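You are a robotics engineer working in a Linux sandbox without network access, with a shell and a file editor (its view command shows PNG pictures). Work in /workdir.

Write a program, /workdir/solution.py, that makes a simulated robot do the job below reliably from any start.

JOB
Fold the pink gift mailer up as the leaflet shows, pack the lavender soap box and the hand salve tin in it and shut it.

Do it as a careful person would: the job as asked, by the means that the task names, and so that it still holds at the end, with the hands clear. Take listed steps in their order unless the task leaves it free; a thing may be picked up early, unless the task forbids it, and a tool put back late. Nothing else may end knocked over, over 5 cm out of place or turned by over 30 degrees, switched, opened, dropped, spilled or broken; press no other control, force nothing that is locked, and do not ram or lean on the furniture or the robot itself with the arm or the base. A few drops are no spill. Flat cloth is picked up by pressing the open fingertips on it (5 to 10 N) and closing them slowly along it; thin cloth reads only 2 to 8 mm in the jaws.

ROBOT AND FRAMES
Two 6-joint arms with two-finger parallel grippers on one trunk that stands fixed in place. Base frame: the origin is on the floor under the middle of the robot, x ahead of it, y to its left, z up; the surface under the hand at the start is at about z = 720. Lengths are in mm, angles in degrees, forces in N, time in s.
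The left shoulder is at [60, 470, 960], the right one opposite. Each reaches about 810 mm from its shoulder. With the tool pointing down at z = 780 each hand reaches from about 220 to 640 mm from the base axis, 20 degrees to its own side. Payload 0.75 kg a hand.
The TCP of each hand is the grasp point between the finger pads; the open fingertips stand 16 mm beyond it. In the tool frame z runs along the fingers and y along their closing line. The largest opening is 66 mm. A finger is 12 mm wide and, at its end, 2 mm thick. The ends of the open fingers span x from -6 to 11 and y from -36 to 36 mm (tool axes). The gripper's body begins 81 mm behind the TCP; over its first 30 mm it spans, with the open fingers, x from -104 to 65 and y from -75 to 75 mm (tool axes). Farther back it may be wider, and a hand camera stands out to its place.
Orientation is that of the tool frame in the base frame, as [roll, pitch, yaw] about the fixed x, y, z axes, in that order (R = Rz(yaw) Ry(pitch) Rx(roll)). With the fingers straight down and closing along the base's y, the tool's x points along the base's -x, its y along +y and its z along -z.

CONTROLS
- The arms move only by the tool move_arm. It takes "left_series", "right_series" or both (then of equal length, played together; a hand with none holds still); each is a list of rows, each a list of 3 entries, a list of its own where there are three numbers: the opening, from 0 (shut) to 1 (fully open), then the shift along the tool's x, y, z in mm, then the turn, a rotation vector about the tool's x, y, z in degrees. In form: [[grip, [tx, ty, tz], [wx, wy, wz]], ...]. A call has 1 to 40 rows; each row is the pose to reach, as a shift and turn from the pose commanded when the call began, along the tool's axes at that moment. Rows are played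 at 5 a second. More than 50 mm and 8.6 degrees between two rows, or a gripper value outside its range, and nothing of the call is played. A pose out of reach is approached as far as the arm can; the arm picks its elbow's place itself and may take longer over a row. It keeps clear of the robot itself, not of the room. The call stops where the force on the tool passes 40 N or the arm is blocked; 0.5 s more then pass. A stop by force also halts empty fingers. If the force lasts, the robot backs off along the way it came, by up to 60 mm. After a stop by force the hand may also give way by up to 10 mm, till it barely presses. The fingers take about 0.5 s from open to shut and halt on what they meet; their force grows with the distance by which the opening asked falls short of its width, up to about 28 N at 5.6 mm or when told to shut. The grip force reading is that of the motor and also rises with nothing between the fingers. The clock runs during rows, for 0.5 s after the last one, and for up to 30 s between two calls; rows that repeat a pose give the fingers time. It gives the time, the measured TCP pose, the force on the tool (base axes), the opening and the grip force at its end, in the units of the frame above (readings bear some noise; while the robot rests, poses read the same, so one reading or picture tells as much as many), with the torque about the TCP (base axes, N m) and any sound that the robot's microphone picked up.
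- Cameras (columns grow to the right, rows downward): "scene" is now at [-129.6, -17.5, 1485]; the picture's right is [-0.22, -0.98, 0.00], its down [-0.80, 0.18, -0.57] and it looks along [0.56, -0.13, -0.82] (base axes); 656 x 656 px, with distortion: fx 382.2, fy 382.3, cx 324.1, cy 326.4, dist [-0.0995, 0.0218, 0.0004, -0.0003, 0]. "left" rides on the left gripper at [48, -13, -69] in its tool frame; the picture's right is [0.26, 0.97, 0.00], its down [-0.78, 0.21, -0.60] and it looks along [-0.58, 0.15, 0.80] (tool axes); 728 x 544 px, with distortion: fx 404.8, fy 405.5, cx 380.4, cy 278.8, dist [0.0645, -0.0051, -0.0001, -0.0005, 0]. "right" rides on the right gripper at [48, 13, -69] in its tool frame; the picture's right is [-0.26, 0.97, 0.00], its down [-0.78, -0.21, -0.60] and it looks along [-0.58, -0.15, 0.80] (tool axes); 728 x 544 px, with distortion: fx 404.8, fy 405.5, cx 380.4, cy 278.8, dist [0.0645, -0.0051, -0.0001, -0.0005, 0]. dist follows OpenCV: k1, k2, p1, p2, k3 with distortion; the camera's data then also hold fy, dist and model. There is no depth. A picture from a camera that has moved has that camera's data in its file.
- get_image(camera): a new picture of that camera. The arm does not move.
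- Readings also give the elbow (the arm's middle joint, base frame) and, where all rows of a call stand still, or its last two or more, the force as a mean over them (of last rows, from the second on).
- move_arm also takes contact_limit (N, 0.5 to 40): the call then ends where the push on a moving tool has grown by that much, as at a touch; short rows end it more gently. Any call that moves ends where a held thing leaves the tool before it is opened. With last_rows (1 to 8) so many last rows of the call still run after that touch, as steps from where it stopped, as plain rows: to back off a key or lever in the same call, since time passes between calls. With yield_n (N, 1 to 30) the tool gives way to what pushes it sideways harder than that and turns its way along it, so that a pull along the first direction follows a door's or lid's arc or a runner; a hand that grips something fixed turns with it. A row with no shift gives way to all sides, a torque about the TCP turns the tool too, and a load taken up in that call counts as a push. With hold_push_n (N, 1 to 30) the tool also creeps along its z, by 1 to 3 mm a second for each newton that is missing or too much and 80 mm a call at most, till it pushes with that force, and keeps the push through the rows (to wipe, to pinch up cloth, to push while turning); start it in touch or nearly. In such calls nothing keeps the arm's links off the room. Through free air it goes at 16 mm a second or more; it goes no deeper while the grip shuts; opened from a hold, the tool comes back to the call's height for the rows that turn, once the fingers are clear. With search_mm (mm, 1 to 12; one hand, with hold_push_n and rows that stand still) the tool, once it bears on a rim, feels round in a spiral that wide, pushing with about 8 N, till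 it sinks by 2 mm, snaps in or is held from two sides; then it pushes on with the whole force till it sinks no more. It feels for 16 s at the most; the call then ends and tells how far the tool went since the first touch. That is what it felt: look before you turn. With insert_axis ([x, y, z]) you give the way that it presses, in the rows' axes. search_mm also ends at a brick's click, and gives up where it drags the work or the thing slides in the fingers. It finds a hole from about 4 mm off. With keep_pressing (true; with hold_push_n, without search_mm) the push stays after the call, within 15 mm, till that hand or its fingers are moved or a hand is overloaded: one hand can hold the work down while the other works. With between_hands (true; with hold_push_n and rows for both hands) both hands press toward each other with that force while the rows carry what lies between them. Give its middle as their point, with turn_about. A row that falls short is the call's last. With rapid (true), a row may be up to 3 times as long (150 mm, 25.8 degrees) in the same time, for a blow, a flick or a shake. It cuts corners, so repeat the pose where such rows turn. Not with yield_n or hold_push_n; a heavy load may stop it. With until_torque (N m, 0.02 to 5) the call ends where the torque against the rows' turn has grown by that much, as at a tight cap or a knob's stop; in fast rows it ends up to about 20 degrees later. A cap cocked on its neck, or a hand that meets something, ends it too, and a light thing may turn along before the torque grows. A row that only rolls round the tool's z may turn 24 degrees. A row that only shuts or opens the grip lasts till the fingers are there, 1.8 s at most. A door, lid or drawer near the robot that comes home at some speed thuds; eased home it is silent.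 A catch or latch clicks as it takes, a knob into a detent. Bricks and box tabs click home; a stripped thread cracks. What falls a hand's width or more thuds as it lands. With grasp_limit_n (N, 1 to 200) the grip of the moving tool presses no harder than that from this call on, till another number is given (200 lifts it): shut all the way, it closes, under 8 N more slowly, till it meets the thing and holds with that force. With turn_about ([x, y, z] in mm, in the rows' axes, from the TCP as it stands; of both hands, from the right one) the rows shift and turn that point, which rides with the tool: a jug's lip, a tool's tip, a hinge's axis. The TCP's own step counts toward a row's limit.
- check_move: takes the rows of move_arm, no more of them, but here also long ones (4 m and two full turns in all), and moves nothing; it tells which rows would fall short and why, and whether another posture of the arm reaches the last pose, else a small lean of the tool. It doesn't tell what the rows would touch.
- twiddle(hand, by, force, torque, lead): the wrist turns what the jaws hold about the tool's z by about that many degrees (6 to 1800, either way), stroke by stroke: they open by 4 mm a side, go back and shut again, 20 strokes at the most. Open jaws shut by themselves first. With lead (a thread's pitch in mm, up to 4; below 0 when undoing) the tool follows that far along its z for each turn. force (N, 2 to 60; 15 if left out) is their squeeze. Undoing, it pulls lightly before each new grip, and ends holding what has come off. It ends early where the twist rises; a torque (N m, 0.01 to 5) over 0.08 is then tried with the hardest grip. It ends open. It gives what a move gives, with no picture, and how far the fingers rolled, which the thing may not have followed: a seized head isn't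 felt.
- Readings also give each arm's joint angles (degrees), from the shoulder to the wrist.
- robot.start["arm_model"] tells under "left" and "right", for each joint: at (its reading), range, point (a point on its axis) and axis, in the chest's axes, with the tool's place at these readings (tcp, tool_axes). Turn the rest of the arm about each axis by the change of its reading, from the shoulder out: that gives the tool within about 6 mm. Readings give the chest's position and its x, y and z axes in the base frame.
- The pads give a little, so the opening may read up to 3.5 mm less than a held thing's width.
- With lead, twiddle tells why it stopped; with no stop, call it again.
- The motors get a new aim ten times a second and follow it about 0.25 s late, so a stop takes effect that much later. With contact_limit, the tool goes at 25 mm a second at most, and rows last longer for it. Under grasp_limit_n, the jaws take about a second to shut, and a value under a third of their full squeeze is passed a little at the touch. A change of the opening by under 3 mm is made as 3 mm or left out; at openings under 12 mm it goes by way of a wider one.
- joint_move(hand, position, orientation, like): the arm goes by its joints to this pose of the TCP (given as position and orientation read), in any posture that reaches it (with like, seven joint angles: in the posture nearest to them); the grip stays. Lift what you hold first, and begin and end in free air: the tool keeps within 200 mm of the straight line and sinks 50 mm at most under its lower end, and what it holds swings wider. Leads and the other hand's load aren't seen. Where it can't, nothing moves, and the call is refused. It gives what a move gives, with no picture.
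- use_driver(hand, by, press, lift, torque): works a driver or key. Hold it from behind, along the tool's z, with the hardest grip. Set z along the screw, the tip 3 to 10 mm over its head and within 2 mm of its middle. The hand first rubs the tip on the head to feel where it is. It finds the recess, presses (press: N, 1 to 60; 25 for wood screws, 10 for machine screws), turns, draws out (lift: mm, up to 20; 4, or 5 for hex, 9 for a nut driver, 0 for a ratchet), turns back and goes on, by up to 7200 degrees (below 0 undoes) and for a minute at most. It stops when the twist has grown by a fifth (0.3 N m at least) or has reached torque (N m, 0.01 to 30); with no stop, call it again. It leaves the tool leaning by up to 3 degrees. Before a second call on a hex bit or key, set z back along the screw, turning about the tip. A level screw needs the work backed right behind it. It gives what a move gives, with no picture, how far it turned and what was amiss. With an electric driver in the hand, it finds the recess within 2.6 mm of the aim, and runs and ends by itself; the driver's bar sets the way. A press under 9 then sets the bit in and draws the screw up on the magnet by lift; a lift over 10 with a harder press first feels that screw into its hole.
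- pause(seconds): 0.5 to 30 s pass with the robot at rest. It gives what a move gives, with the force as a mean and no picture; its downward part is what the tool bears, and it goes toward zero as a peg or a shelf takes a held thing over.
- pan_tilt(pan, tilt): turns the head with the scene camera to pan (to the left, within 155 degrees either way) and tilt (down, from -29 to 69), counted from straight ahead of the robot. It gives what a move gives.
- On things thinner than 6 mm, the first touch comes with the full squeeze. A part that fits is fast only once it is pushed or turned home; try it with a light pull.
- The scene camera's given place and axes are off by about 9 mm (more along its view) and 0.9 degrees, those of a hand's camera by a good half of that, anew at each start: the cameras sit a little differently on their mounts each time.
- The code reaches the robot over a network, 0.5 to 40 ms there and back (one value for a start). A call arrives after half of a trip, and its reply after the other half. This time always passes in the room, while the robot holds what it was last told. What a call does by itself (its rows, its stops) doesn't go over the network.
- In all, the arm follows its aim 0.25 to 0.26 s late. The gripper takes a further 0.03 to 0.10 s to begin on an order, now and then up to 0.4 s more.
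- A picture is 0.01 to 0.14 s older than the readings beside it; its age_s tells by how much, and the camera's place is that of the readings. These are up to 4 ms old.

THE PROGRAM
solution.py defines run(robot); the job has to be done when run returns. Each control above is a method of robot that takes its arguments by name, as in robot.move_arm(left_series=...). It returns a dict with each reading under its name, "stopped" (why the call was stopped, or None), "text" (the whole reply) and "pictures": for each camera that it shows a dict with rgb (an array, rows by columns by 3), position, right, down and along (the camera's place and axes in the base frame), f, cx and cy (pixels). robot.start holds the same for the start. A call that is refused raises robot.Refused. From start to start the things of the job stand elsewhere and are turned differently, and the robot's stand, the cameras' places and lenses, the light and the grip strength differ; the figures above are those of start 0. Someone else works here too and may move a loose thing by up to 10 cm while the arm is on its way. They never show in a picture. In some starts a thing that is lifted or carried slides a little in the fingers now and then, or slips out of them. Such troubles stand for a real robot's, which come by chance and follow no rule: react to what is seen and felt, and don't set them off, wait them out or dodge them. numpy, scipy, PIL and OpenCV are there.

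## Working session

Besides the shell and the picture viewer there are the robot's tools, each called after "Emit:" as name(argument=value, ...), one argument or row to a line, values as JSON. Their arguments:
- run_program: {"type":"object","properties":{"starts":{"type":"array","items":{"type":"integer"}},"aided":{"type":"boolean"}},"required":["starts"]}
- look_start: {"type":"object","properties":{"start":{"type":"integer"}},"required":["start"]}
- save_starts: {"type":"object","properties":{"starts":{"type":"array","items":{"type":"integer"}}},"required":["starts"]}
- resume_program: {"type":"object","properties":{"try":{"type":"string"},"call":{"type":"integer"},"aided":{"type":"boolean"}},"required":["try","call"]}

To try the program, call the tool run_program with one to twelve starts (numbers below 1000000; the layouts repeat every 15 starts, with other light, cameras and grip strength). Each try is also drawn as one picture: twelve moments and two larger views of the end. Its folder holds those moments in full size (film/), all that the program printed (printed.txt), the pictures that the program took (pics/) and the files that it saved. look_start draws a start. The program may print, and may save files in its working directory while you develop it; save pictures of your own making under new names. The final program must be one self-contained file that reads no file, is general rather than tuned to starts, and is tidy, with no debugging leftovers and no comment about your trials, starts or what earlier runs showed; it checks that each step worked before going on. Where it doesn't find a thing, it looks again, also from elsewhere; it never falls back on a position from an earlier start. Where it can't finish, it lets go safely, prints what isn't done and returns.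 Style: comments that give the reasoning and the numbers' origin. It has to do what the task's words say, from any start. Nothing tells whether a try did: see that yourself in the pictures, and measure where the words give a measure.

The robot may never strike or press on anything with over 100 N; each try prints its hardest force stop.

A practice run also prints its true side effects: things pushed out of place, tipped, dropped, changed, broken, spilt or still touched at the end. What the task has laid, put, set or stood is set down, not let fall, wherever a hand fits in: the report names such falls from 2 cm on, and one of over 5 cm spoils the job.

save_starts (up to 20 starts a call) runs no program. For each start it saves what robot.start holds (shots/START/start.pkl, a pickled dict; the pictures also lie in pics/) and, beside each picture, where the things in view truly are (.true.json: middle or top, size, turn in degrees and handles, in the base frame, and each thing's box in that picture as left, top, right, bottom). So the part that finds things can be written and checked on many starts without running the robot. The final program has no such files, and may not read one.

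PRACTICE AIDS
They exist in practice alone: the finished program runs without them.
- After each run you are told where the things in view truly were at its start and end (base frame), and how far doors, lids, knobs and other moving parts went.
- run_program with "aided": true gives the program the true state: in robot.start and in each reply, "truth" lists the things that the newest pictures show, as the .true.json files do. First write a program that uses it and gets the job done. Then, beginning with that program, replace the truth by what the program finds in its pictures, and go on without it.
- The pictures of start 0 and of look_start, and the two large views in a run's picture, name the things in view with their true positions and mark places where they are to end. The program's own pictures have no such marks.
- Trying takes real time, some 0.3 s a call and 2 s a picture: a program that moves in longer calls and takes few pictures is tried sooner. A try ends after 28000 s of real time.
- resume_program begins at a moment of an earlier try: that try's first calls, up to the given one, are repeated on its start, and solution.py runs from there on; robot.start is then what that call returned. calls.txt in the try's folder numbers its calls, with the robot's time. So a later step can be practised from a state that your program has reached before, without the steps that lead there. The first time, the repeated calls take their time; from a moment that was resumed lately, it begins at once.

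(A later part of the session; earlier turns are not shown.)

```bash
cd /workdir; ls; ls src dev; wc -l src/*.py dev/*.py; cat src/a_geom.py src/b_arm.py
```

```text
dev
pics
runs
shots
solution.py
src
start0
dev:
avg.pkl
base.py
build.py
bundle.py
calfit.py
dry.py
e1.py
e10.py
e11.py
e12.py
e13.py
e14.py
e15.py
e16.py
e17.py
e18.py
e19.py
e2.py
e20.py
e21.py
e3.py
e4.py
e5.py
e6.py
e7.py
e8.py
e9.py
errmodel.py
geo.py
harness.py
kin.py
lib.py
mont.py
rollbase.py
t1.py
vis0.py

src:
a_geom.py
b_arm.py
c_vision.py
d_calib.py
e_job.py
f_fold.py
    52 src/a_geom.py
   254 src/b_arm.py
   228 src/c_vision.py
    57 src/d_calib.py
    39 src/e_job.py
   283 src/f_fold.py
    53 dev/base.py
    14 dev/build.py
   111 dev/bundle.py
    22 dev/calfit.py
    53 dev/dry.py
    25 dev/e1.py
     2 dev/e10.py
    23 dev/e11.py
    30 dev/e12.py
    15 dev/e13.py
    11 dev/e14.py
     5 dev/e15.py
    42 dev/e16.py
    52 dev/e17.py
    33 dev/e18.py
     7 dev/e19.py
    12 dev/e2.py
    44 dev/e20.py
    33 dev/e21.py
    19 dev/e3.py
    20 dev/e4.py
     2 dev/e5.py
    20 dev/e6.py
    13 dev/e7.py
    25 dev/e8.py
     3 dev/e9.py
    31 dev/errmodel.py
    51 dev/geo.py
    70 dev/harness.py
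    28 dev/kin.py
    38 dev/lib.py
    15 dev/mont.py
    14 dev/rollbase.py
     8 dev/t1.py
    15 dev/vis0.py
  1872 total
import re

import cv2
import numpy as np
from scipy.ndimage import map_coordinates
from scipy.optimize import least_squares
from scipy.spatial.transform import Rotation

# ---------------------------------------------------------------- geometry

X, Y, Z = np.eye(3)


def vec(*xs):
    return np.array(xs, float)


def unit(v):
    return np.asarray(v, float) / np.linalg.norm(v)


def sin(a):
    return np.sin(np.radians(a))


def cos(a):
    return np.cos(np.radians(a))


def rot(v):
    """Rotation matrix of a rotation vector in degrees."""
    return cv2.Rodrigues(np.radians(np.asarray(v, float)))[0]


def rotvec(R):
    return Rotation.from_matrix(R).as_rotvec(degrees=True)


def aim(z, y):
    """Tool frame with the fingers along z, closing as nearly along y as can be."""
    z = unit(z)
    y = unit(y - z * np.dot(y, z))
    return np.column_stack([np.cross(y, z), y, z])


DOWN = aim(-Z, Y)


class Failed(Exception):
    """A step of the job could not be done."""


# ---------------------------------------------------------------- the arms

# Link lengths and joint ranges are those of robot.start["arm_model"].
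UPPER = vec(60, 0, 300)
FOREARM = 300.0
HAND = 199.8
RANGE = np.array([[-175, 175], [-104, 70], [2, 178], [-175, 175], [-105, 126], [-175, 175]], float)
FLANGE = np.array([[0, 0, 1], [0, 1, 0], [-1, 0, 0]], float)
# Friction leaves each joint this far (degrees) behind its aim, whichever way it last moved: so much
# when it bears nothing, and so much more for each N m.
BAND = vec(0.27, 0.1, 0.09, 0.22, 0.13, 0.42)
BAND_LOADED = vec(0, 0.097, 0.155, 0.15, 0.18, 0)
# Degrees by which each joint sags for each N m of the arm's own weight.
SAG = vec(0, 0.165, 0.155, 0.6, 0.6, 0)
# Degrees by which each joint gives for each N m that a push on the fingers puts on it.
GIVE = vec(1.2, 0.24, 0.26, 1.5, 1.3, 1.5)
OPENING = 66.0
# Middle of the fingers' ends in the tool frame.
TIP = vec(2.5, 0, 16)


class Arm:
    """Kinematics of one arm, with the errors of its readings that calibration finds."""

    def __init__(self, name, reading):
        self.name = name
        self.side = 1.0 if name == "left" else -1.0
        self.shoulder = vec(60, 470 * self.side, 960)
        # Errors: joint zeros (6), shift (3) and lean (2) of the stand, shift and turn of the camera (6).
        self.errors = np.zeros(17)
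        self.grip = 1.0
        self.way = np.zeros(6)
        self.push = np.zeros(3)
        self.bearing = np.zeros(3)
        self.read(reading)
        self.command = self.nominal(self.q)
        self.goal = self.pose()
        picture = reading["pictures"][name]
        p, R = self.command
        self.mount = R.T @ (picture["position"] - p), R.T @ axes_of(picture)

    def read(self, reading):
        # The pose is given more finely than the joint angles, so they are worked back from it.
        near = np.array(reading[self.name + "_joint angles"], float)[[0, 1, 3, 4, 5, 6]]
        R = Rotation.from_euler("xyz", reading[self.name + "_orientation"], degrees=True).as_matrix()
        q = self.solve(np.array(reading[self.name + "_position"], float), R, near)
        self.q = near if q is None else q
        self.width = reading[self.name + "_gripper_width"]
        self.force = np.array(reading[self.name + "_wrist_force"], float)

    def nominal(self, q):
        s = self.side
        upper = rot(-s * q[0] * Z) @ rot(q[1] * Y)
        fore = upper @ rot((q[2] - 90) * Y)
        hand = fore @ rot(-s * q[3] * X) @ rot(q[4] * Y) @ rot(-s * q[5] * X)
        return self.shoulder + upper @ UPPER + fore[:, 0] * FOREARM + hand[:, 0] * HAND, hand @ FLANGE

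    def solve(self, p, R, near):
        """Joint angles for a pose as read (elbow up), or None where it is out of reach.

        near: joint angles to keep close to, or the sign that the wrist's bend shall have."""
        s = self.side
        d = p - HAND * R[:, 2] - self.shoulder
        far, upper = np.linalg.norm(d), np.linalg.norm(UPPER)
        if far >= upper + FOREARM:
            return None
        crook = np.degrees(np.arctan2(UPPER[0], UPPER[2]))
        at_shoulder = np.degrees(np.arccos((upper**2 + far**2 - FOREARM**2) / (2 * upper * far)))
        at_elbow = np.degrees(np.arccos((upper**2 + FOREARM**2 - far**2) / (2 * upper * FOREARM)))
        q0 = -s * np.degrees(np.arctan2(d[1], d[0]))
        q1 = 90 - np.degrees(np.arcsin(d[2] / far)) - at_shoulder - crook
        q2 = 180 + crook - at_elbow
        M = (rot(-s * q0 * Z) @ rot((q1 + q2 - 90) * Y)).T @ R @ FLANGE.T
        a, b, c = np.degrees([np.arctan2(M[1, 0], -M[2, 0]), np.arccos(np.clip(M[0, 0], -1, 1)),
                              np.arctan2(M[0, 1], M[0, 2])])
        both = [vec(q0, q1, q2, -s * a, b, -s * c),
                vec(q0, q1, q2, -s * a % 360 - 180, -b, -s * c % 360 - 180)]
        if np.isscalar(near):
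            return both[int(near < 0)]
        return min(both, key=lambda q: np.abs(q - near).sum())

    def pose(self, q=None, errors=None):
        """Where the fingertips' middle truly is, and the tool's axes."""
        e = self.errors if errors is None else errors
        p, R = self.nominal((self.q if q is None else q) + e[:6])
        lean = rot([e[9], e[10], 0])
        return self.shoulder + e[6:9] + lean @ (p + R @ TIP - self.shoulder), lean @ R

    def joints(self, tip, R, near):
        """The joint readings at which the fingertips truly are at this pose, or None."""
        e = self.errors
        back = rot([e[9], e[10], 0]).T
        q = self.solve(self.shoulder + back @ (tip - R @ TIP - self.shoulder - e[6:9]), back @ R, near)
        if q is None:
            return None
        q = q - e[:6]
        # An elbow under 20 degrees is all but stretched, and the friction offset could put it out of reach.
        inside = (q > RANGE[:, 0] + 1.5).all() and (q < RANGE[:, 1] - 1.5).all() and q[2] > 20
        return q if inside else None

    def camera(self, q=None, errors=None):
        e = self.errors if errors is None else errors
        tip, R = self.pose(q, e)
        return tip + R @ (self.mount[0] + e[11:14] - TIP), R @ rot(e[14:17]) @ self.mount[1]

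    def torques(self, q, push):
        """Torques on the joints (N m): from the arm's weight, and from a force that pushes the fingertips."""
        s = self.side
        upper = rot(-s * q[0] * Z) @ rot(q[1] * Y)
        fore = upper @ rot((q[2] - 90) * Y)
        p, R = self.nominal(q)
        elbow, wrist = self.shoulder + upper @ UPPER, p - HAND * R[:, 2]
        pivots = np.array([self.shoulder, self.shoulder, elbow, wrist, wrist, wrist])
        axes = np.array([-s * Z, upper[:, 1], upper[:, 1], -s * fore[:, 0], (fore @ rot(-s * q[3] * X))[:, 1],
                         -s * R[:, 2]])

        def of(force, at, joints):
            return 1e-3 * (np.cross(at - pivots, force) * axes).sum(1) * (np.arange(6) < joints)

        # Masses of the maker's links: upper arm, forearm, wrist and gripper.
        weight = (of(-7.75 * Z, 0.3 * self.shoulder + 0.7 * elbow, 2) + of(-7.16 * Z, 0.37 * elbow + 0.63 * wrist, 3)
                  + of(-1.13 * Z, wrist + 45 * R[:, 2], 5) + of(-5.89 * Z, p + R @ vec(-12, 0, -100), 6))
        return weight, of(push, p + R @ (TIP + self.bearing), 6)

    def lead(self, q, force):
        """How far the aim must lie from q for the arm to come to rest at q, pressing with this force."""
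        weight, push = self.torques(q, -force)
        return self.way * (BAND + BAND_LOADED * np.abs(weight + push)) - SAG * weight - GIVE * push

    def row(self, q, grip):
        p0, R0 = self.command
        p, R = self.nominal(q)
        return [float(np.clip(grip, 0, 1)), (R0.T @ (p - p0)).tolist(), rotvec(R0.T @ R).tolist()]

    def aims(self, path):
        """Joint aims for a path of true poses, each led by the friction band."""
        near = self.joints(*self.goal, self.q)
        near = self.q if near is None else near
        out = []
        for tip, R, grip, force in path:
            q = self.joints(tip, R, near)
            if q is None:
                raise Failed(f"the {self.name} hand cannot reach {np.round(tip)}")
            # The lead changes sides over 0.25 degrees of travel, so that a joint that stands is left alone.
            self.way = np.clip(self.way + (q - near) / 0.125, -1, 1)
            out.append((q + self.lead(q, force), grip))
            near = q
        return out


def between(a, b, n):
    """n poses on the straight way from pose a to pose b, b being the last."""
    turn = rotvec(a[1].T @ b[1])
    return [(a[0] + (b[0] - a[0]) * k / n, a[1] @ rot(turn * k / n)) for k in range(1, n + 1)]


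def rows_for(a, b, step, turn):
    return max(1, int(np.ceil(max(np.linalg.norm(b[0] - a[0]) / step,
                                  np.linalg.norm(rotvec(a[1].T @ b[1])) / turn))))


class Hands:
    """Moves both arms along paths of true fingertip poses."""

    def __init__(self, robot):
        self.robot = robot
        self.left, self.right = self.arms = Arm("left", robot.start), Arm("right", robot.start)
        self.reply = robot.start

    def take(self, reply):
        self.reply = reply
        for arm in self.arms:
            arm.read(reply)

    def set_joints(self, arm, q):
        """Joint move: it can bend the wrist the other way, and it fixes the commanded pose, which is never told."""
        p, R = arm.nominal(q)
        self.take(self.robot.joint_move(hand=arm.name, position=p.tolist(), like=np.insert(q, 2, 0).tolist(),
                                        orientation=Rotation.from_matrix(R).as_euler("xyz", degrees=True).tolist()))
        arm.aimed, arm.command = q, (p, R)

    def send(self, aims, **options):
        """Plays joint aims (with the grip) for one or both arms; steps too long for a row are split."""
        last = {arm: arm.aimed for arm in aims}
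        rows = {arm: [] for arm in aims}
        for k in range(max(len(a) for a in aims.values())):
            now = {arm: a[min(k, len(a) - 1)] for arm, a in aims.items()}
            n = max(rows_for(arm.nominal(last[arm]), arm.nominal(q), 47, 8.2) for arm, (q, _) in now.items())
            for arm, (q, grip) in now.items():
                rows[arm] += [(last[arm] + (q - last[arm]) * i / n, grip) for i in range(1, n + 1)]
                last[arm] = q
        done = 0
        while done < len(rows[arm]):
            series = {arm.name + "_series": [arm.row(*r) for r in a[done:done + 40]] for arm, a in rows.items()}
            self.take(self.robot.move_arm(**series, **options))
            why = self.reply["stopped"]
            row = re.search(r"row (\d+)", why or "")
            done = min(done + (int(row[1]) if row else 40), len(rows[arm]))
            short = [arm for arm in aims if f"{arm.name} hand out of reach" in self.reply["text"]]
            # Card that slides out from between the fingers counts as a lost hold, but is no reason to stop.
            failed = short or why and "left the tool" not in why
            for arm, a in rows.items():
                arm.aimed, arm.grip = a[done - 1]
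                arm.command = arm.nominal(arm.aimed)
            # A stop leaves the commanded pose unknown by a centimetre or so, so it is set anew.
            for arm in aims if why or short else ():
                if failed:
                    self.set_joints(arm, arm.q + arm.lead(arm.q, np.zeros(3)))
                    arm.goal, arm.push = arm.pose(), np.zeros(3)
                else:
                    self.set_joints(arm, arm.aimed)
            if failed:
                raise Failed("a move was stopped: " + (why or "out of reach"))

    def play(self, paths, **options):
        """paths: for each arm a list of (tip, axes, grip), one a row."""
        aims = {arm: arm.aims(path) for arm, path in paths.items()}
        for arm, path in paths.items():
            arm.goal, arm.push = path[-1][:2], path[-1][3]
        self.send(aims, **options)

    def path(self, arm, stops, step=35.0, turn=7.0):
        """Rows through stops (tip, axes, grip, force to press with); None keeps what went before."""
        out, pose, grip, push = [], arm.goal, arm.grip, arm.push
        for stop in stops:
            tip, R, g, f = (tuple(stop) + (None,) * 4)[:4]
            to = (pose[0] if tip is None else np.asarray(tip, float), pose[1] if R is None else R)
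            f = push if f is None else f * np.ones(3)
            n = max(rows_for(pose, to, step, turn), int(np.linalg.norm(f - push) / 5))
            if g is not None and abs(g - grip) > 0.05:
                n = max(n, 3)
            grip = grip if g is None else g
            out += [(p, A, grip, push + (f - push) * (k + 1) / n) for k, (p, A) in enumerate(between(pose, to, n))]
            pose, push = to, f
        return out

    def go(self, arm, *stops, step=35.0, turn=7.0, **options):
        self.play({arm: self.path(arm, stops, step, turn)}, **options)

    def both(self, left, right, step=35.0, turn=7.0):
        self.play({arm: self.path(arm, stops, step, turn) for arm, stops in zip(self.arms, (left, right))})

    def swing(self, arm, tip, R, grip=None):
        """Rows to a pose by way of the joints, which never leaves their ranges."""
        start = arm.joints(*arm.goal, arm.q)
        start = arm.q if start is None else start
        end = arm.joints(tip, R, np.sign(start[4]))
        if end is None:
            raise Failed(f"the {arm.name} hand cannot reach {np.round(tip)}")
        n = int(np.abs(end - start).max() / 7) + 1
        return [(*arm.pose(start + (end - start) * k / n), arm.grip if grip is None else grip, np.zeros(3))
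                for k in range(1, n + 1)]
```

```bash
cd /workdir; cat src/f_fold.py; cat dev/build.py dev/harness.py
```

```text
WORK = (392.0, 15.0, -90.0)


def spring(angle, length):
    """Torque (N mm) of a crease of this length while it is folded to this angle."""
    return 0.0138 * length * min(angle, 12 + 0.44 * (angle - 12))


class Folder(Job):
    def tool(self, toward_wrist, closing, camera):
        """Tool frame from directions in the mailer's frame; the camera comes on the side given."""
        m = self.mailer
        R = aim(-m.way(*toward_wrist), m.way(*closing))
        return R if R[:, 0] @ m.way(*camera) > 0 else R @ rot(180 * Z)

    def reach(self, arm, tip, R, grip, off):
        """Rows that swing the hand to tip + off, then go straight on to tip."""
        rows = self.swing(arm, tip + off, R, grip)
        return rows + [(p, A, grip, np.zeros(3)) for p, A in between(rows[-1], (tip, R), rows_for(rows[-1], (tip, R), 25, 7))]

    def press(self, arm, u, v, R, grip=0.0, force=17.0, above=60):
        """Hold the mailer down with the fingertips at (u, v)."""
        spot = self.mailer.at(u, v, CARD + sink(R, grip))
        self.play({arm: self.reach(arm, spot + 6 * Z, R, grip, above * Z)})
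        self.go(arm, (spot,), (None, None, None, -6 * Z), step=3)
        tip, A = arm.pose()
        if grip:
            # Both fingertips are to bear alike, so a slant of the line between them is taken out.
            R = rot(np.degrees(A[2, 1]) * unit(np.cross(Z, A[:, 1]))) @ R
        self.go(arm, (vec(*spot[:2], tip[2]), R, None, -force * Z), step=3)
        print(f"   press {arm.name} h {tip[2] - spot[2]:.1f} slant {66 * A[2, 1]:.1f} -> {66 * arm.pose()[1][2, 1]:.1f} F {arm.force}")

    def let_go(self, arm, *stops):
        self.go(arm, (None, None, None, 0), (arm.goal[0] + 10 * Z,), *stops)

    def drag(self, x, y, yaw):
        """Slide the mailer to this place under the fingertips of both hands."""
        m = self.mailer
        spots = {arm: (-130 * arm.side, 0) for arm in self.arms}
        tools = {arm: attitude(arm, 25, np.interp(m.at(*spots[arm])[0], (220, 330), (30, 5)), 0) for arm in self.arms}
        def tip(arm, m, lift=0.0):
            return m.at(*spots[arm], CARD + sink(tools[arm], 0) + lift)
        self.play({arm: self.reach(arm, tip(arm, m, 6), tools[arm], 0.0, vec(0, 50 * arm.side, 80)) for arm in self.arms})
        self.both(*[[(tip(arm, m),), (None, None, None, -7 * Z)] for arm in self.arms], step=3)
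        landed = {arm: m.R.T @ (arm.pose()[0] - m.at(0, 0)) for arm in self.arms}
        spots = {arm: landed[arm][:2] for arm in self.arms}
        for _ in range(2):
            n = int(max(np.hypot(x - m.x, y - m.y) / 6, abs(yaw - m.yaw) / 3)) + 1
            steps = [Mailer(m.x + (x - m.x) * k / n, m.y + (y - m.y) * k / n, m.yaw + (yaw - m.yaw) * k / n)
                     for k in range(n + 1)]
            self.play({arm: [(tip(arm, b), tools[arm], 0.0, -7 * Z + 2.5 * unit(tip(arm, b) - tip(arm, a)))
                             for a, b in zip(steps, steps[1:])] for arm in self.arms})
            left, right = (arm.pose()[0] for arm in self.arms)
            d, e = right - left, landed[self.right] - landed[self.left]
            turned = np.degrees(np.arctan2(d[1], d[0]) - np.arctan2(e[1], e[0]))
            m = Mailer(*(left + right - rot(turned * Z) @ sum(landed.values()))[:2] / 2, turned, m.folds)
            print("drag", m.x, m.y, m.yaw, self.left.force, self.right.force)
            if np.hypot(x - m.x, y - m.y) < 3 and abs(yaw - m.yaw) < 1.5:
                break
        self.mailer = m
        self.both(*[[(tip(arm, m), None, None, 0), (tip(arm, m, 10),), (tip(arm, m, 80) + 50 * arm.side * Y,)]
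                    for arm in self.arms])

    def nail(self, out, lean, camera, opening=OPENING, aside=(0, 0)):
        """Tool frame that leans out over an edge, and the way from the outer finger's inner corner to the tips' middle."""
        o = vec(*out, 0)
        R = self.tool(o * sin(lean) + Z * cos(lean) + vec(*aside, 0), o * cos(lean) - Z * sin(lean), camera)
        return R, -np.sign(R[:, 1] @ self.mailer.way(*o)) * R[:, 1] * opening / 2

    def turn(self, arm, edge, out, radius, camera, top, lean=15.0, opening=OPENING, length=58.0):
        """Fold a started panel over with the flat inside of a finger."""
        m = self.mailer
        o = m.way(*out, 0)
        hinge = m.at(*edge, CARD / 2) - radius * o
        def at(a, radial=0.0):
            tilt = np.interp(a, (90, 150), (lean, 25))
            gap = np.interp(a, (60, 100), (opening, min(opening, 32)))
            R, nail = self.nail(out, tilt, camera, gap)
            ray, normal = o * cos(a) + Z * sin(a), Z * cos(a) - o * sin(a)
            depth = np.interp(a, (9, 45, 75), (7.5, 8, 15))
            along = o * sin(tilt) + Z * cos(tilt) if a < 90 - tilt else ray
            tip = hinge + radius * ray - CARD / 2 * normal - depth * along + nail
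            return tip, R, gap / OPENING, spring(a, length) / (radius - depth) * normal - radial * ray
        foot = m.at(*edge, 1.5) + self.nail(out, lean, camera, opening)[1]
        self.go(arm, (foot + 4 * o,), (foot - 2 * o, None, None, -3 * o), (), step=5)
        self.go(arm, *[at(a, np.interp(a, (20, 45), (2.5, 0))) for a in (12, 15, 20, 25, *np.arange(32, top, 8), top)], step=10)
        return at

    def hold_flap(self, arm):
        """Hold the mailer by the flat side wall on this hand's side; open fingers keep it from turning."""
        s = -arm.side
        self.press(arm, 153 * s, 0, self.tool((0.68 * s, 0, 0.73), (0, 1, 0), (s, 0, -1)), 1.0, 20)

    def bend_wrist(self, arm, tip, R, sign):
        q = arm.joints(tip, R, sign)
        if q is None:
            raise Failed(f"the {arm.name} hand cannot reach {np.round(tip)}")
        self.set_joints(arm, q)
        arm.goal = tip, R

    def raise_back(self):
        m, arm, other = self.mailer, self.right, self.left
        self.nip(arm, (144.9, 86), (1, 0), (0, -1, 0), 30, (0, -0.12))
        self.go(arm, (arm.goal[0] + vec(0, -120, 120),))
        self.press(other, -20, 40, self.tool((-0.6, -0.1, 0.8), (0, 1, 0), (-1, 0, -1)))
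        self.update()
        m = self.mailer
        def grasp(m, wall, under=0.0, back=0.0, ear=None):
            ear = np.interp(wall, (12, 100, 155), (50, 0, -55)) if ear is None else ear
            R, t = m.folded({"back": wall, "right back ear": ear}).frame("right back ear")
            d = vec(cos(30), sin(30), 0)
            return t + R @ (vec(112, 90, CARD / 2 + under) + back * d), aim(-R @ d, R @ Z)
        R = grasp(m, 12)[1]
        lower = -np.sign(R[2, 1]) * R[:, 1] * 0.5 * OPENING / 2
        low = m.at(112, 90, 3.5)
        d = m.way(cos(15), sin(15), 0)
        start = low + 45 * d - lower
        self.bend_wrist(arm, start + vec(-30, -90, 140), R, -1)
        self.play({arm: self.reach(arm, start + 5 * Z, R, 0.5, 50 * Z)})
        self.go(arm, (start,), (start - 15 * d, None, None, -2 * d), (start - 22 * d + 4 * Z,), step=4)
        T(self, "under", arm, expect={"right back ear": 20})
        self.go(arm, (low - lower + 5 * Z, None, None, 0), step=6)
        T(self, "in", arm, expect={"right back ear": 45})
        self.go(arm, (grasp(m, 4, 8)[0], None, 0.3), (*grasp(m, 12), 0.0), (None, None, 0.0), step=4)
        T(self, "pinched", arm, other, expect={"right back ear": 50, "back": 12})
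        self.let_go(other, (other.goal[0] + m.way(-0.5, 0, 1) * 40,))
        self.hold_flap(other)
        self.go(arm, *[grasp(m, a) for a in range(20, 101, 10)], step=8)
        to = Mailer(*WORK)
        self.go(other, (None, None, None, -5 * Z))
        spot, R = m.R.T @ (other.goal[0] - m.at(0, 0)), m.R.T @ other.goal[1]
        steps = m.toward(to, 6)
        self.both([(b.at(*spot), b.R @ R, None, -5 * Z + 3 * X) for b in steps], [grasp(b, 100) for b in steps])
        self.go(other, (other.pose()[0], None, None, 0), (None, None, None, -15 * Z))
        self.mailer = to
        self.update()
        m = self.mailer
        T(self, f"carried {m.x:.0f} {m.y:.0f} {m.yaw:.0f}", arm, other, expect={"back": 100})
        self.go(arm, *[grasp(m, a) for a in (110, 120, 130, 140, 150, 155)], step=6)
        T(self, "rolled", arm, pic=True, expect={"back": 155, "right back ear": -55})
        for f in (8, 15, 22, 22):
            self.go(arm, (None, None, None, -f * Z), (), (), ())
            T(self, f"pressed {f}", arm, expect={"back": 155, "right back ear": -55})
        self.go(arm, (None, None, None, 0), *[grasp(m, a) for a in range(140, 99, -10)], grasp(m, 86, ear=5), step=10)
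        self.go(arm, (None, None, 0.5), grasp(m, 86, 0, 60, 5))
        self.go(arm, (arm.goal[0] + vec(0, -60, 100),))
        self.bend_wrist(arm, *self.home(arm)[:2], 1)
        self.update()
        T(self, "released", arm, pic=True, expect={"back": 85})

    def raise_front(self):
        arm, other, m = self.right, self.left, self.mailer
        self.nip(arm, (30, -121.9), (0, -1), (-1, 0, 0), 32)
        R, nail = self.nail((0, -1), 12, (-1, 0, 0))
        self.go(arm, (m.at(-40, -127, 22) + nail, R), (m.at(-40, -127, 12) + nail, R))
        push = self.turn(arm, (-40, -121.9), (0, -1), 62.8, (-1, 0, 0), 60, 12, length=180)
        T(self, "60", arm, other, expect={"front": 60})
        self.go(arm, *[push(a) for a in (*range(68, 140, 8), 143)], step=10)
        T(self, "143", arm, expect={"front": 143})
        for f in (12, 20, 24, 24):
            self.go(arm, (push(152)[0], None, None, -f * Z), (), (), ())
            T(self, f"pressed {f}", arm, expect={"front": 152})
        self.go(arm, *[(*push(a)[:3], 0) for a in (145, 130, 110, 90, 72)], (m.at(-30, -68, 100),), step=15)
        self.go(arm, (m.at(120, -60, 130),), (m.at(220, -30, 130),))
        self.update()
        T(self, "front", arm, other, pic=True, expect={"front": 87})

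    def poke(self, R, panel, u, v, folds, force=0.0, gap=0.0):
        """The stop at which the shut fingertips touch a panel's outer face at (u, v) when it is folded so."""
        A, t = self.mailer.folded(folds).frame(panel)
        n = A[:, 2]
        return t + A @ vec(u, v, 0) - n * (6 * abs(n @ R[:, 0]) + 2 * abs(n @ R[:, 1]) + gap), R, 0.0, force * n

    def fold_ear(self, arm, wall, top=155):
        s, e = -arm.side, 1 if wall == "back" else -1
        ear = f"{arm.name} {wall} ear"
        def at(a, r, h, force=1.0):
            k = np.interp(a, (45, 135), (0, 1))
            b = k * (28 if e > 0 else -17)
            R = self.tool((s * cos(b), -sin(b), 1), (s * sin(b), cos(b), -0.45 * k * (e > 0)), (-s, 0, 1))
            tip, *rest = self.poke(R, ear, s * (89.75 + r), e * 77, {ear: a}, force * spring(max(a, 0), 58) / r)
            return vec(*tip[:2], TABLE + h), *rest
        out = self.mailer.way(s, 0, 0)
        start, R = at(0, 47, 14)[:2]
        start = start + self.mailer.way(0, e, 0) * 32
        self.play({arm: self.reach(arm, start + 25 * out + 15 * Z, R, 0.0, 25 * Z)})
        sweep = [at(a, np.interp(a, (0, 45, 90, top), (47, 43, 35, 42)), 14)
                 for a in (*range(0, top, 15), top)]
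        self.go(arm, (start,), *sweep[:4], step=12)
        T(self, "45", arm, expect={ear: 45})
        self.go(arm, *sweep[4:8], step=12)
        T(self, "105", arm, expect={ear: 105})
        self.go(arm, *sweep[8:], step=12)
        T(self, ear, arm, expect={ear: top}, pic=True)
        back = [at(a, r, 14, 0) for a, r in ((135, 43), (115, 45), (95, 47), (75, 48))]
        self.go(arm, *back, (back[-1][0] + 20 * out,), (back[-1][0] + 55 * out + 20 * Z,), step=15)
        self.mailer = self.mailer.folded({ear: 80})
        self.update()
        T(self, "left", arm, expect={ear: 80})

    def fold_ears(self):
        for arm, other in (self.right, self.left), (self.left, self.right):
            if arm is self.left:
                self.hold_flap(other)
            self.update()
            self.fold_ear(arm, "back")
            self.fold_ear(arm, "front")
            self.let_go(other, (other.goal[0] + self.mailer.way(-other.side, 0, 1) * 70,))
        self.update()
        T(self, "ears")

    def nip(self, arm, edge, out, camera, tilt=34, aside=(0, 0)):
        """Start a flat panel's crease: one fingertip stands behind the crease, the other squeezes the cut edge."""
        m = self.mailer
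        o = m.way(*out, 0)
        heel = m.at(*edge, CARD + 6 * np.hypot(*aside)) - OPENING * o
        def at(lean, off=0.0, up=0.0):
            R, nail = self.nail(out, lean, camera, aside=aside)
            return heel - nail + off * o + up * Z, R
        tip, R = at(4.5, 5, 8)
        self.play({arm: self.reach(arm, tip, R, 1.0, 50 * Z)})
        # At 4.5 degrees the outer fingertip hangs 5.2 mm below the inner one, which so clears the card.
        self.go(arm, at(4.5, 5, 2.2), (*at(4.5, -1, 2.2), None, -1.5 * o), (), step=3)
        arm.bearing = R.T @ (heel - at(4.5)[0])
        self.go(arm, at(2.2, -1), (None, None, None, -15 * Z - 0.5 * o), step=3)
        self.go(arm, (None, None, 0.0), (), (), at(1.6, -1), (), (), grasp_limit_n=6.5)
        T(self, "nipped", arm)
        self.go(arm, *[at(a, -1) for a in (1, 0.3, -0.5, -2, -4, *np.arange(-8, -tilt, -6), -tilt)])
        T(self, "tilted", arm)
        self.go(arm, (None, None, 1.0), (None, None, None, 0), at(-tilt, 5, 8), at(0, 7, 25), grasp_limit_n=200)
        arm.bearing = np.zeros(3)

    def hold_floor(self, arm):
        s = -arm.side
        self.press(arm, 10 * s, -14, self.tool((0.48 * s, -0.07, 0.87), (0, 1, 0), (-s, 0, 1)), above=90)

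    def roll_wall(self, arm, other):
        s, m, name = -arm.side, self.mailer, arm.name
        self.nip(arm, (224.1 * s, -8), (s, 0), (0, 1, 0), 30)
        self.go(arm, (arm.goal[0] + m.way(s, 0, 1) * 80,))
        self.hold_floor(other)
        def at(u, w, lean, front=0.0, opening=0.0, force=(0, 0)):
            """The inner fingertip at (u, w)."""
            closing = vec(s * cos(lean), 0, -sin(lean))
            R = self.tool((s * sin(lean) * cos(front), -sin(front), cos(lean) * cos(front)), closing, (0, -1, 0))
            return (m.at(s * u, np.interp(u, (120, 200), (-20, -5)), w) + m.way(*closing) * opening / 2, R, opening / OPENING,
                    m.R @ vec(s * force[0], 0, force[1]))
        self.play({arm: self.reach(arm, *at(232, 8, 45)[:3], 40 * Z)})
        self.go(arm, at(230, 2, 45), at(220, 2, 45, force=(-2.5, 0)), at(218, 10, 45, force=(-2.5, 0.4)), at(213, 22, 45, force=(-2, 0.4)), step=4)
        T(self, "under", arm, expect={f"{name} inner": 20, f"{name} outer": 7})
        self.go(arm, at(200, 34, 45, force=(-1, 0.5)), at(180, 50, 45, 0, 15, (-1, 0.5)), at(150, 68, 45, 0, 30, (-1, 0)), step=8)
        T(self, "rising", arm, other, expect={f"{name} inner": 15, f"{name} top": 15, f"{name} outer": 45}, pic=True)
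        self.go(arm, at(130, 79, 45, 0, 40), at(108, 85, 45, 0, 45), at(90, 87, 45, 0, 45), step=8)
        def curl(c):
            top = np.interp(c, (0, 120, 180), (0, 36, 65))
            folds = {f"{name} outer": 88, f"{name} top": top, f"{name} inner": c - top}
            r, lean = np.interp(c, (48, 90, 135, 180), (22, 28, 33, 39)), np.interp(c, (48, 90, 135, 170), (45, 35, 15, 0))
            u, _, w = m.R.T @ (m.folded(folds).on(f"{name} inner", s * (163.1 + r), 0) - m.at(0, 0))
            return at(s * u, w, lean, np.interp(c, (95, 135), (0, 14)), max((95.5 - s * u) / cos(lean), np.interp(c, (48, 90), (44, 0)))), folds
        for cs in ((55, 70), (80, 90), (105, 120), (135,), (150, 165), (175,)):
            self.go(arm, *[curl(c)[0] for c in cs], step=6)
            T(self, f"curl {cs[-1]}", arm, expect=curl(cs[-1])[1], pic=cs[-1] in (90, 135, 175))
            if cs[-1] == 135:
                self.let_go(other, (other.goal[0] + 80 * Z,), (other.goal[0] + m.way(-s, 0, 0.8) * 180,))
        self.go(arm, (None, None, 0.0), (), ())
        T(self, "squeezed", arm)
        for f in (8, 16):
            self.go(arm, (None, None, None, -f * Z), (), ())
            T(self, f"down {f}", arm)
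        self.go(arm, (None, None, None, 0), (None, None, 0.4), (arm.goal[0] + 90 * Z,))
        T(self, "rolled", arm)

    def update(self):
        self.scene()
        if self.robot.truth:
            self.mailer = true_mailer(self)


def sink(R, grip):
    """How far the lowest corner of the fingers' ends lies below their middle."""
    return 6 * abs(R[2, 0]) + (grip * OPENING / 2 + 2) * abs(R[2, 1])


import sys,glob,pickle
exp=sys.argv[1]; res=None
if len(sys.argv)>2:
    res=open(glob.glob(f'/workdir/runs/{sys.argv[2]}*/state_{sys.argv[3]}.pk')[0],'rb').read(); print('resume',glob.glob(f'/workdir/runs/{sys.argv[2]}*/state_{sys.argv[3]}.pk')[0],'call',pickle.loads(res)[0])
s=''.join(open(f).read() for f in sorted(glob.glob('/workdir/src/[a-y]_*.py')))+f'RESUME={res!r}\n'+open('/workdir/dev/geo.py').read()+open('/workdir/dev/harness.py').read()+open(f'/workdir/dev/{exp}.py').read()
s+='''
_run=run
def run(robot):
    try: _run(robot)
    except Failed as e:
        if DRY: raise
        import traceback; print('FAILED',e,[(x.name,x.lineno) for x in traceback.extract_tb(e.__traceback__)][1:-2]); mark(JOB[0],'crash')
'''
compile(s,'solution.py','exec'); open('/workdir/solution.py','w').write(s)
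import pickle, time, sys
np.set_printoptions(precision=1, suppress=True, linewidth=220)
class Spy:
    def __init__(s, robot, n=0):
        s.r=robot; s.start=robot.start; s.Refused=robot.Refused; s.n=n; s.truth={}; s.job=None
    def __getattr__(s, name):
        f=getattr(s.r,name)
        def call(**kw):
            r=f(**kw); s.n+=1
            for t in r.get('truth') or []: s.truth[t['name'].replace('pink gift mailer ','')]=dict(t,n=s.n)
            if name=='move_arm':
                for l in r['text'].split('\n'):
                    if not l.startswith(('time','left_','right_','chest','head','left joints','right joints')): print('   MSG',s.n,l[:200])
            if name=='get_image' and s.job is not None:
                c=kw['camera']; j=s.job; arm=getattr(j,c) if c!='scene' else None
                pickle.dump(dict(pic=r['pictures'][c],cam=c,pose=arm.camera() if arm else getattr(j,'scene_pose',None),truth=r.get('truth'),hands=[(*a.pose(),a.width) for a in j.arms],mailer=(lambda m:(m.x,m.y,m.yaw,dict(m.folds)))(j.mailer) if getattr(j,'mailer',None) else None),open(f'p{s.n:03d}_{c}.pkl','wb'))
                cv2.imwrite(f'p{s.n:03d}_{c}.png',r['pictures'][c]['rgb'][...,::-1])
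            return r
        return call
def dump(o):
    if isinstance(o,Mailer): return ('M',o.x,o.y,o.yaw,o.folds)
    return o
def mark(j,name):
    st={k:dump(v) for k,v in j.__dict__.items() if k not in('robot','arms','left','right','reply')}
    pickle.dump((j.robot.n,st,[a.__dict__ for a in j.arms]),open(f'state_{name}.pk','wb')); print('MARK',name,'call',j.robot.n,'t',j.reply.get('time'))
def begin(robot):
    if not RESUME:
        j=Folder(Spy(robot))
    else:
        n,st,arms=pickle.loads(RESUME); j=Folder.__new__(Folder); j.robot=Spy(robot,n); j.arms=(Arm.__new__(Arm),Arm.__new__(Arm)); j.left,j.right=j.arms
        for a,d in zip(j.arms,arms): a.push=np.zeros(3); a.bearing=np.zeros(3); a.__dict__.update(d); a.log=[]
        for k,v in st.items(): setattr(j,k,Mailer(*v[1:]) if isinstance(v,tuple) and len(v) and isinstance(v[0],str) and v[0]=='M' else v)
        j.reply=robot.start
    j.robot.job=j; JOB.append(j)
    return j
SHORT={'front wall':'F','back wall':'B','lid':'lid','tuck flap':'tuck','right front ear':'rfe','right back ear':'rbe','left front ear':'lfe','left back ear':'lbe','right outer wall':'rO','right wall top':'rT','right inner wall':'rI','left outer wall':'lO','left wall top':'lT','left inner wall':'lI','right lid wing':'rW','left lid wing':'lW'}
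def mine(k): return k.replace(' wall top',' top').replace(' wall','').replace(' flap','').replace('lid wing','wing')
def true_mailer(j):
    """the truth, carried into the calibrated frame"""
    t=j.robot.truth; P=[];Q=[]; old=getattr(j,'tfolds',{}); j.tfolds=old=old|{mine(k):t[k]['now'] for k in SHORT if k in t}
    if 'pink gift mailer' not in t: return j.mailer
    b=t['pink gift mailer']
    for k in('right back ear','left back ear','right lid wing','left lid wing','right front ear','left front ear'):
        w='front wall' if 'front' in k else 'back wall'
        if k in t and w in t and t[k]['n']>t[w]['n'] and not b['tilt'] and abs(old.get('lid',0))<2 and t[w]['now']>40:
            a=rot(-b['yaw']*Z)@t[k]['axis']; a=a*np.sign(a[2]); t[w]=dict(t[w],n=t[k]['n'],now=np.degrees(np.arctan2(a[2],a[1]*(-1 if 'front' in k else 1)))); old[mine(w)]=t[w]['now']
    n=t['pink gift mailer']['n']; m0=Mailer(0,0,0,old)
    for k in SHORT:
        if k in t and t[k]['n']==n and mine(k) in('front','back','right outer','left outer'):
            P.append(m0.on(mine(k),*PANELS[mine(k)][1],1.35)[:2]); Q.append(t[k]['pivot'][:2])
    b=t['pink gift mailer']; P=np.array(P+[(0,0)]); Q=np.array(Q+[b['centre'][:2]])
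    f=least_squares(lambda x:np.r_[(P@rot(x[2]*Z)[:2,:2].T+x[:2]-Q).ravel(),x[2]-b['yaw']],[*b['centre'][:2],b['yaw']]).x
    if not hasattr(j,'toff'): j.toff=vec(j.mailer.x,j.mailer.y,j.mailer.yaw)-f
    return Mailer(*(f+j.toff),old)
LAST={}; JOB=[]; SHOTS=[]; DRY=False
def T(j,tag='',*arms,pic=False,expect=None):
    t=j.robot.truth; b=t.get('pink gift mailer'); n=j.robot.n; M=j.mailer
    m=true_mailer(j) if b else (M.folded(expect) if expect else M)
    if DRY and tag in('released','front'): j.mailer=m
    s=f"[{n}] {tag}: "+' '.join(f"{v}={t[k]['now']:.0f}" for k,v in SHORT.items() if k in t and abs(t[k]['now']-LAST.get(k,0))>.9); LAST.update({k:t[k]['now'] for k in SHORT if k in t and abs(t[k]['now']-LAST.get(k,0))>.9})
    if b: s+=f" | off {(M.R.T@(m.at(0,0)-M.at(0,0)))[:2]} {m.yaw-M.yaw:.1f}"+(f" tilt {b['tilt']} z {b['centre'][2]}" if b['tilt'] or b['centre'][2]>722 else '')
    H=[(*a.pose(),a.width) for a in j.arms]
    for a in arms:
        i=j.arms.index(a)
        if DRY: s+=f" | {a.name[0]} q {a.q.round().astype(int)} "+' '.join(clash(m,*H[i],1.0,H[1-i])); continue
        s+=f" | {a.name[0]} miss {(M.R.T@(a.pose()[0]-a.goal[0])).round()} F {(M.R.T@a.force).round()} w {a.width:.0f} ".replace('. ',' ').replace('.]',']')+' '.join(clash(m,*H[i],1.0,H[1-i]))
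    print(' '.join(s.split()))
    if pic:
        im=np.vstack([draw(m,H,e,330,.8) for e in ((0.01,-1,.05),(1,.3,.7))]); cv2.putText(im,f'{n} {tag}',(3,15),0,.5,(0,0,0)); SHOTS.append(im)
        S=SHOTS[-10:]; S=S+[S[0]*0]*(-len(S)%5 if len(S)>5 else 0); cv2.imwrite('views.png',np.vstack([np.hstack(S[i:i+5]) for i in range(0,len(S),5)]))
```

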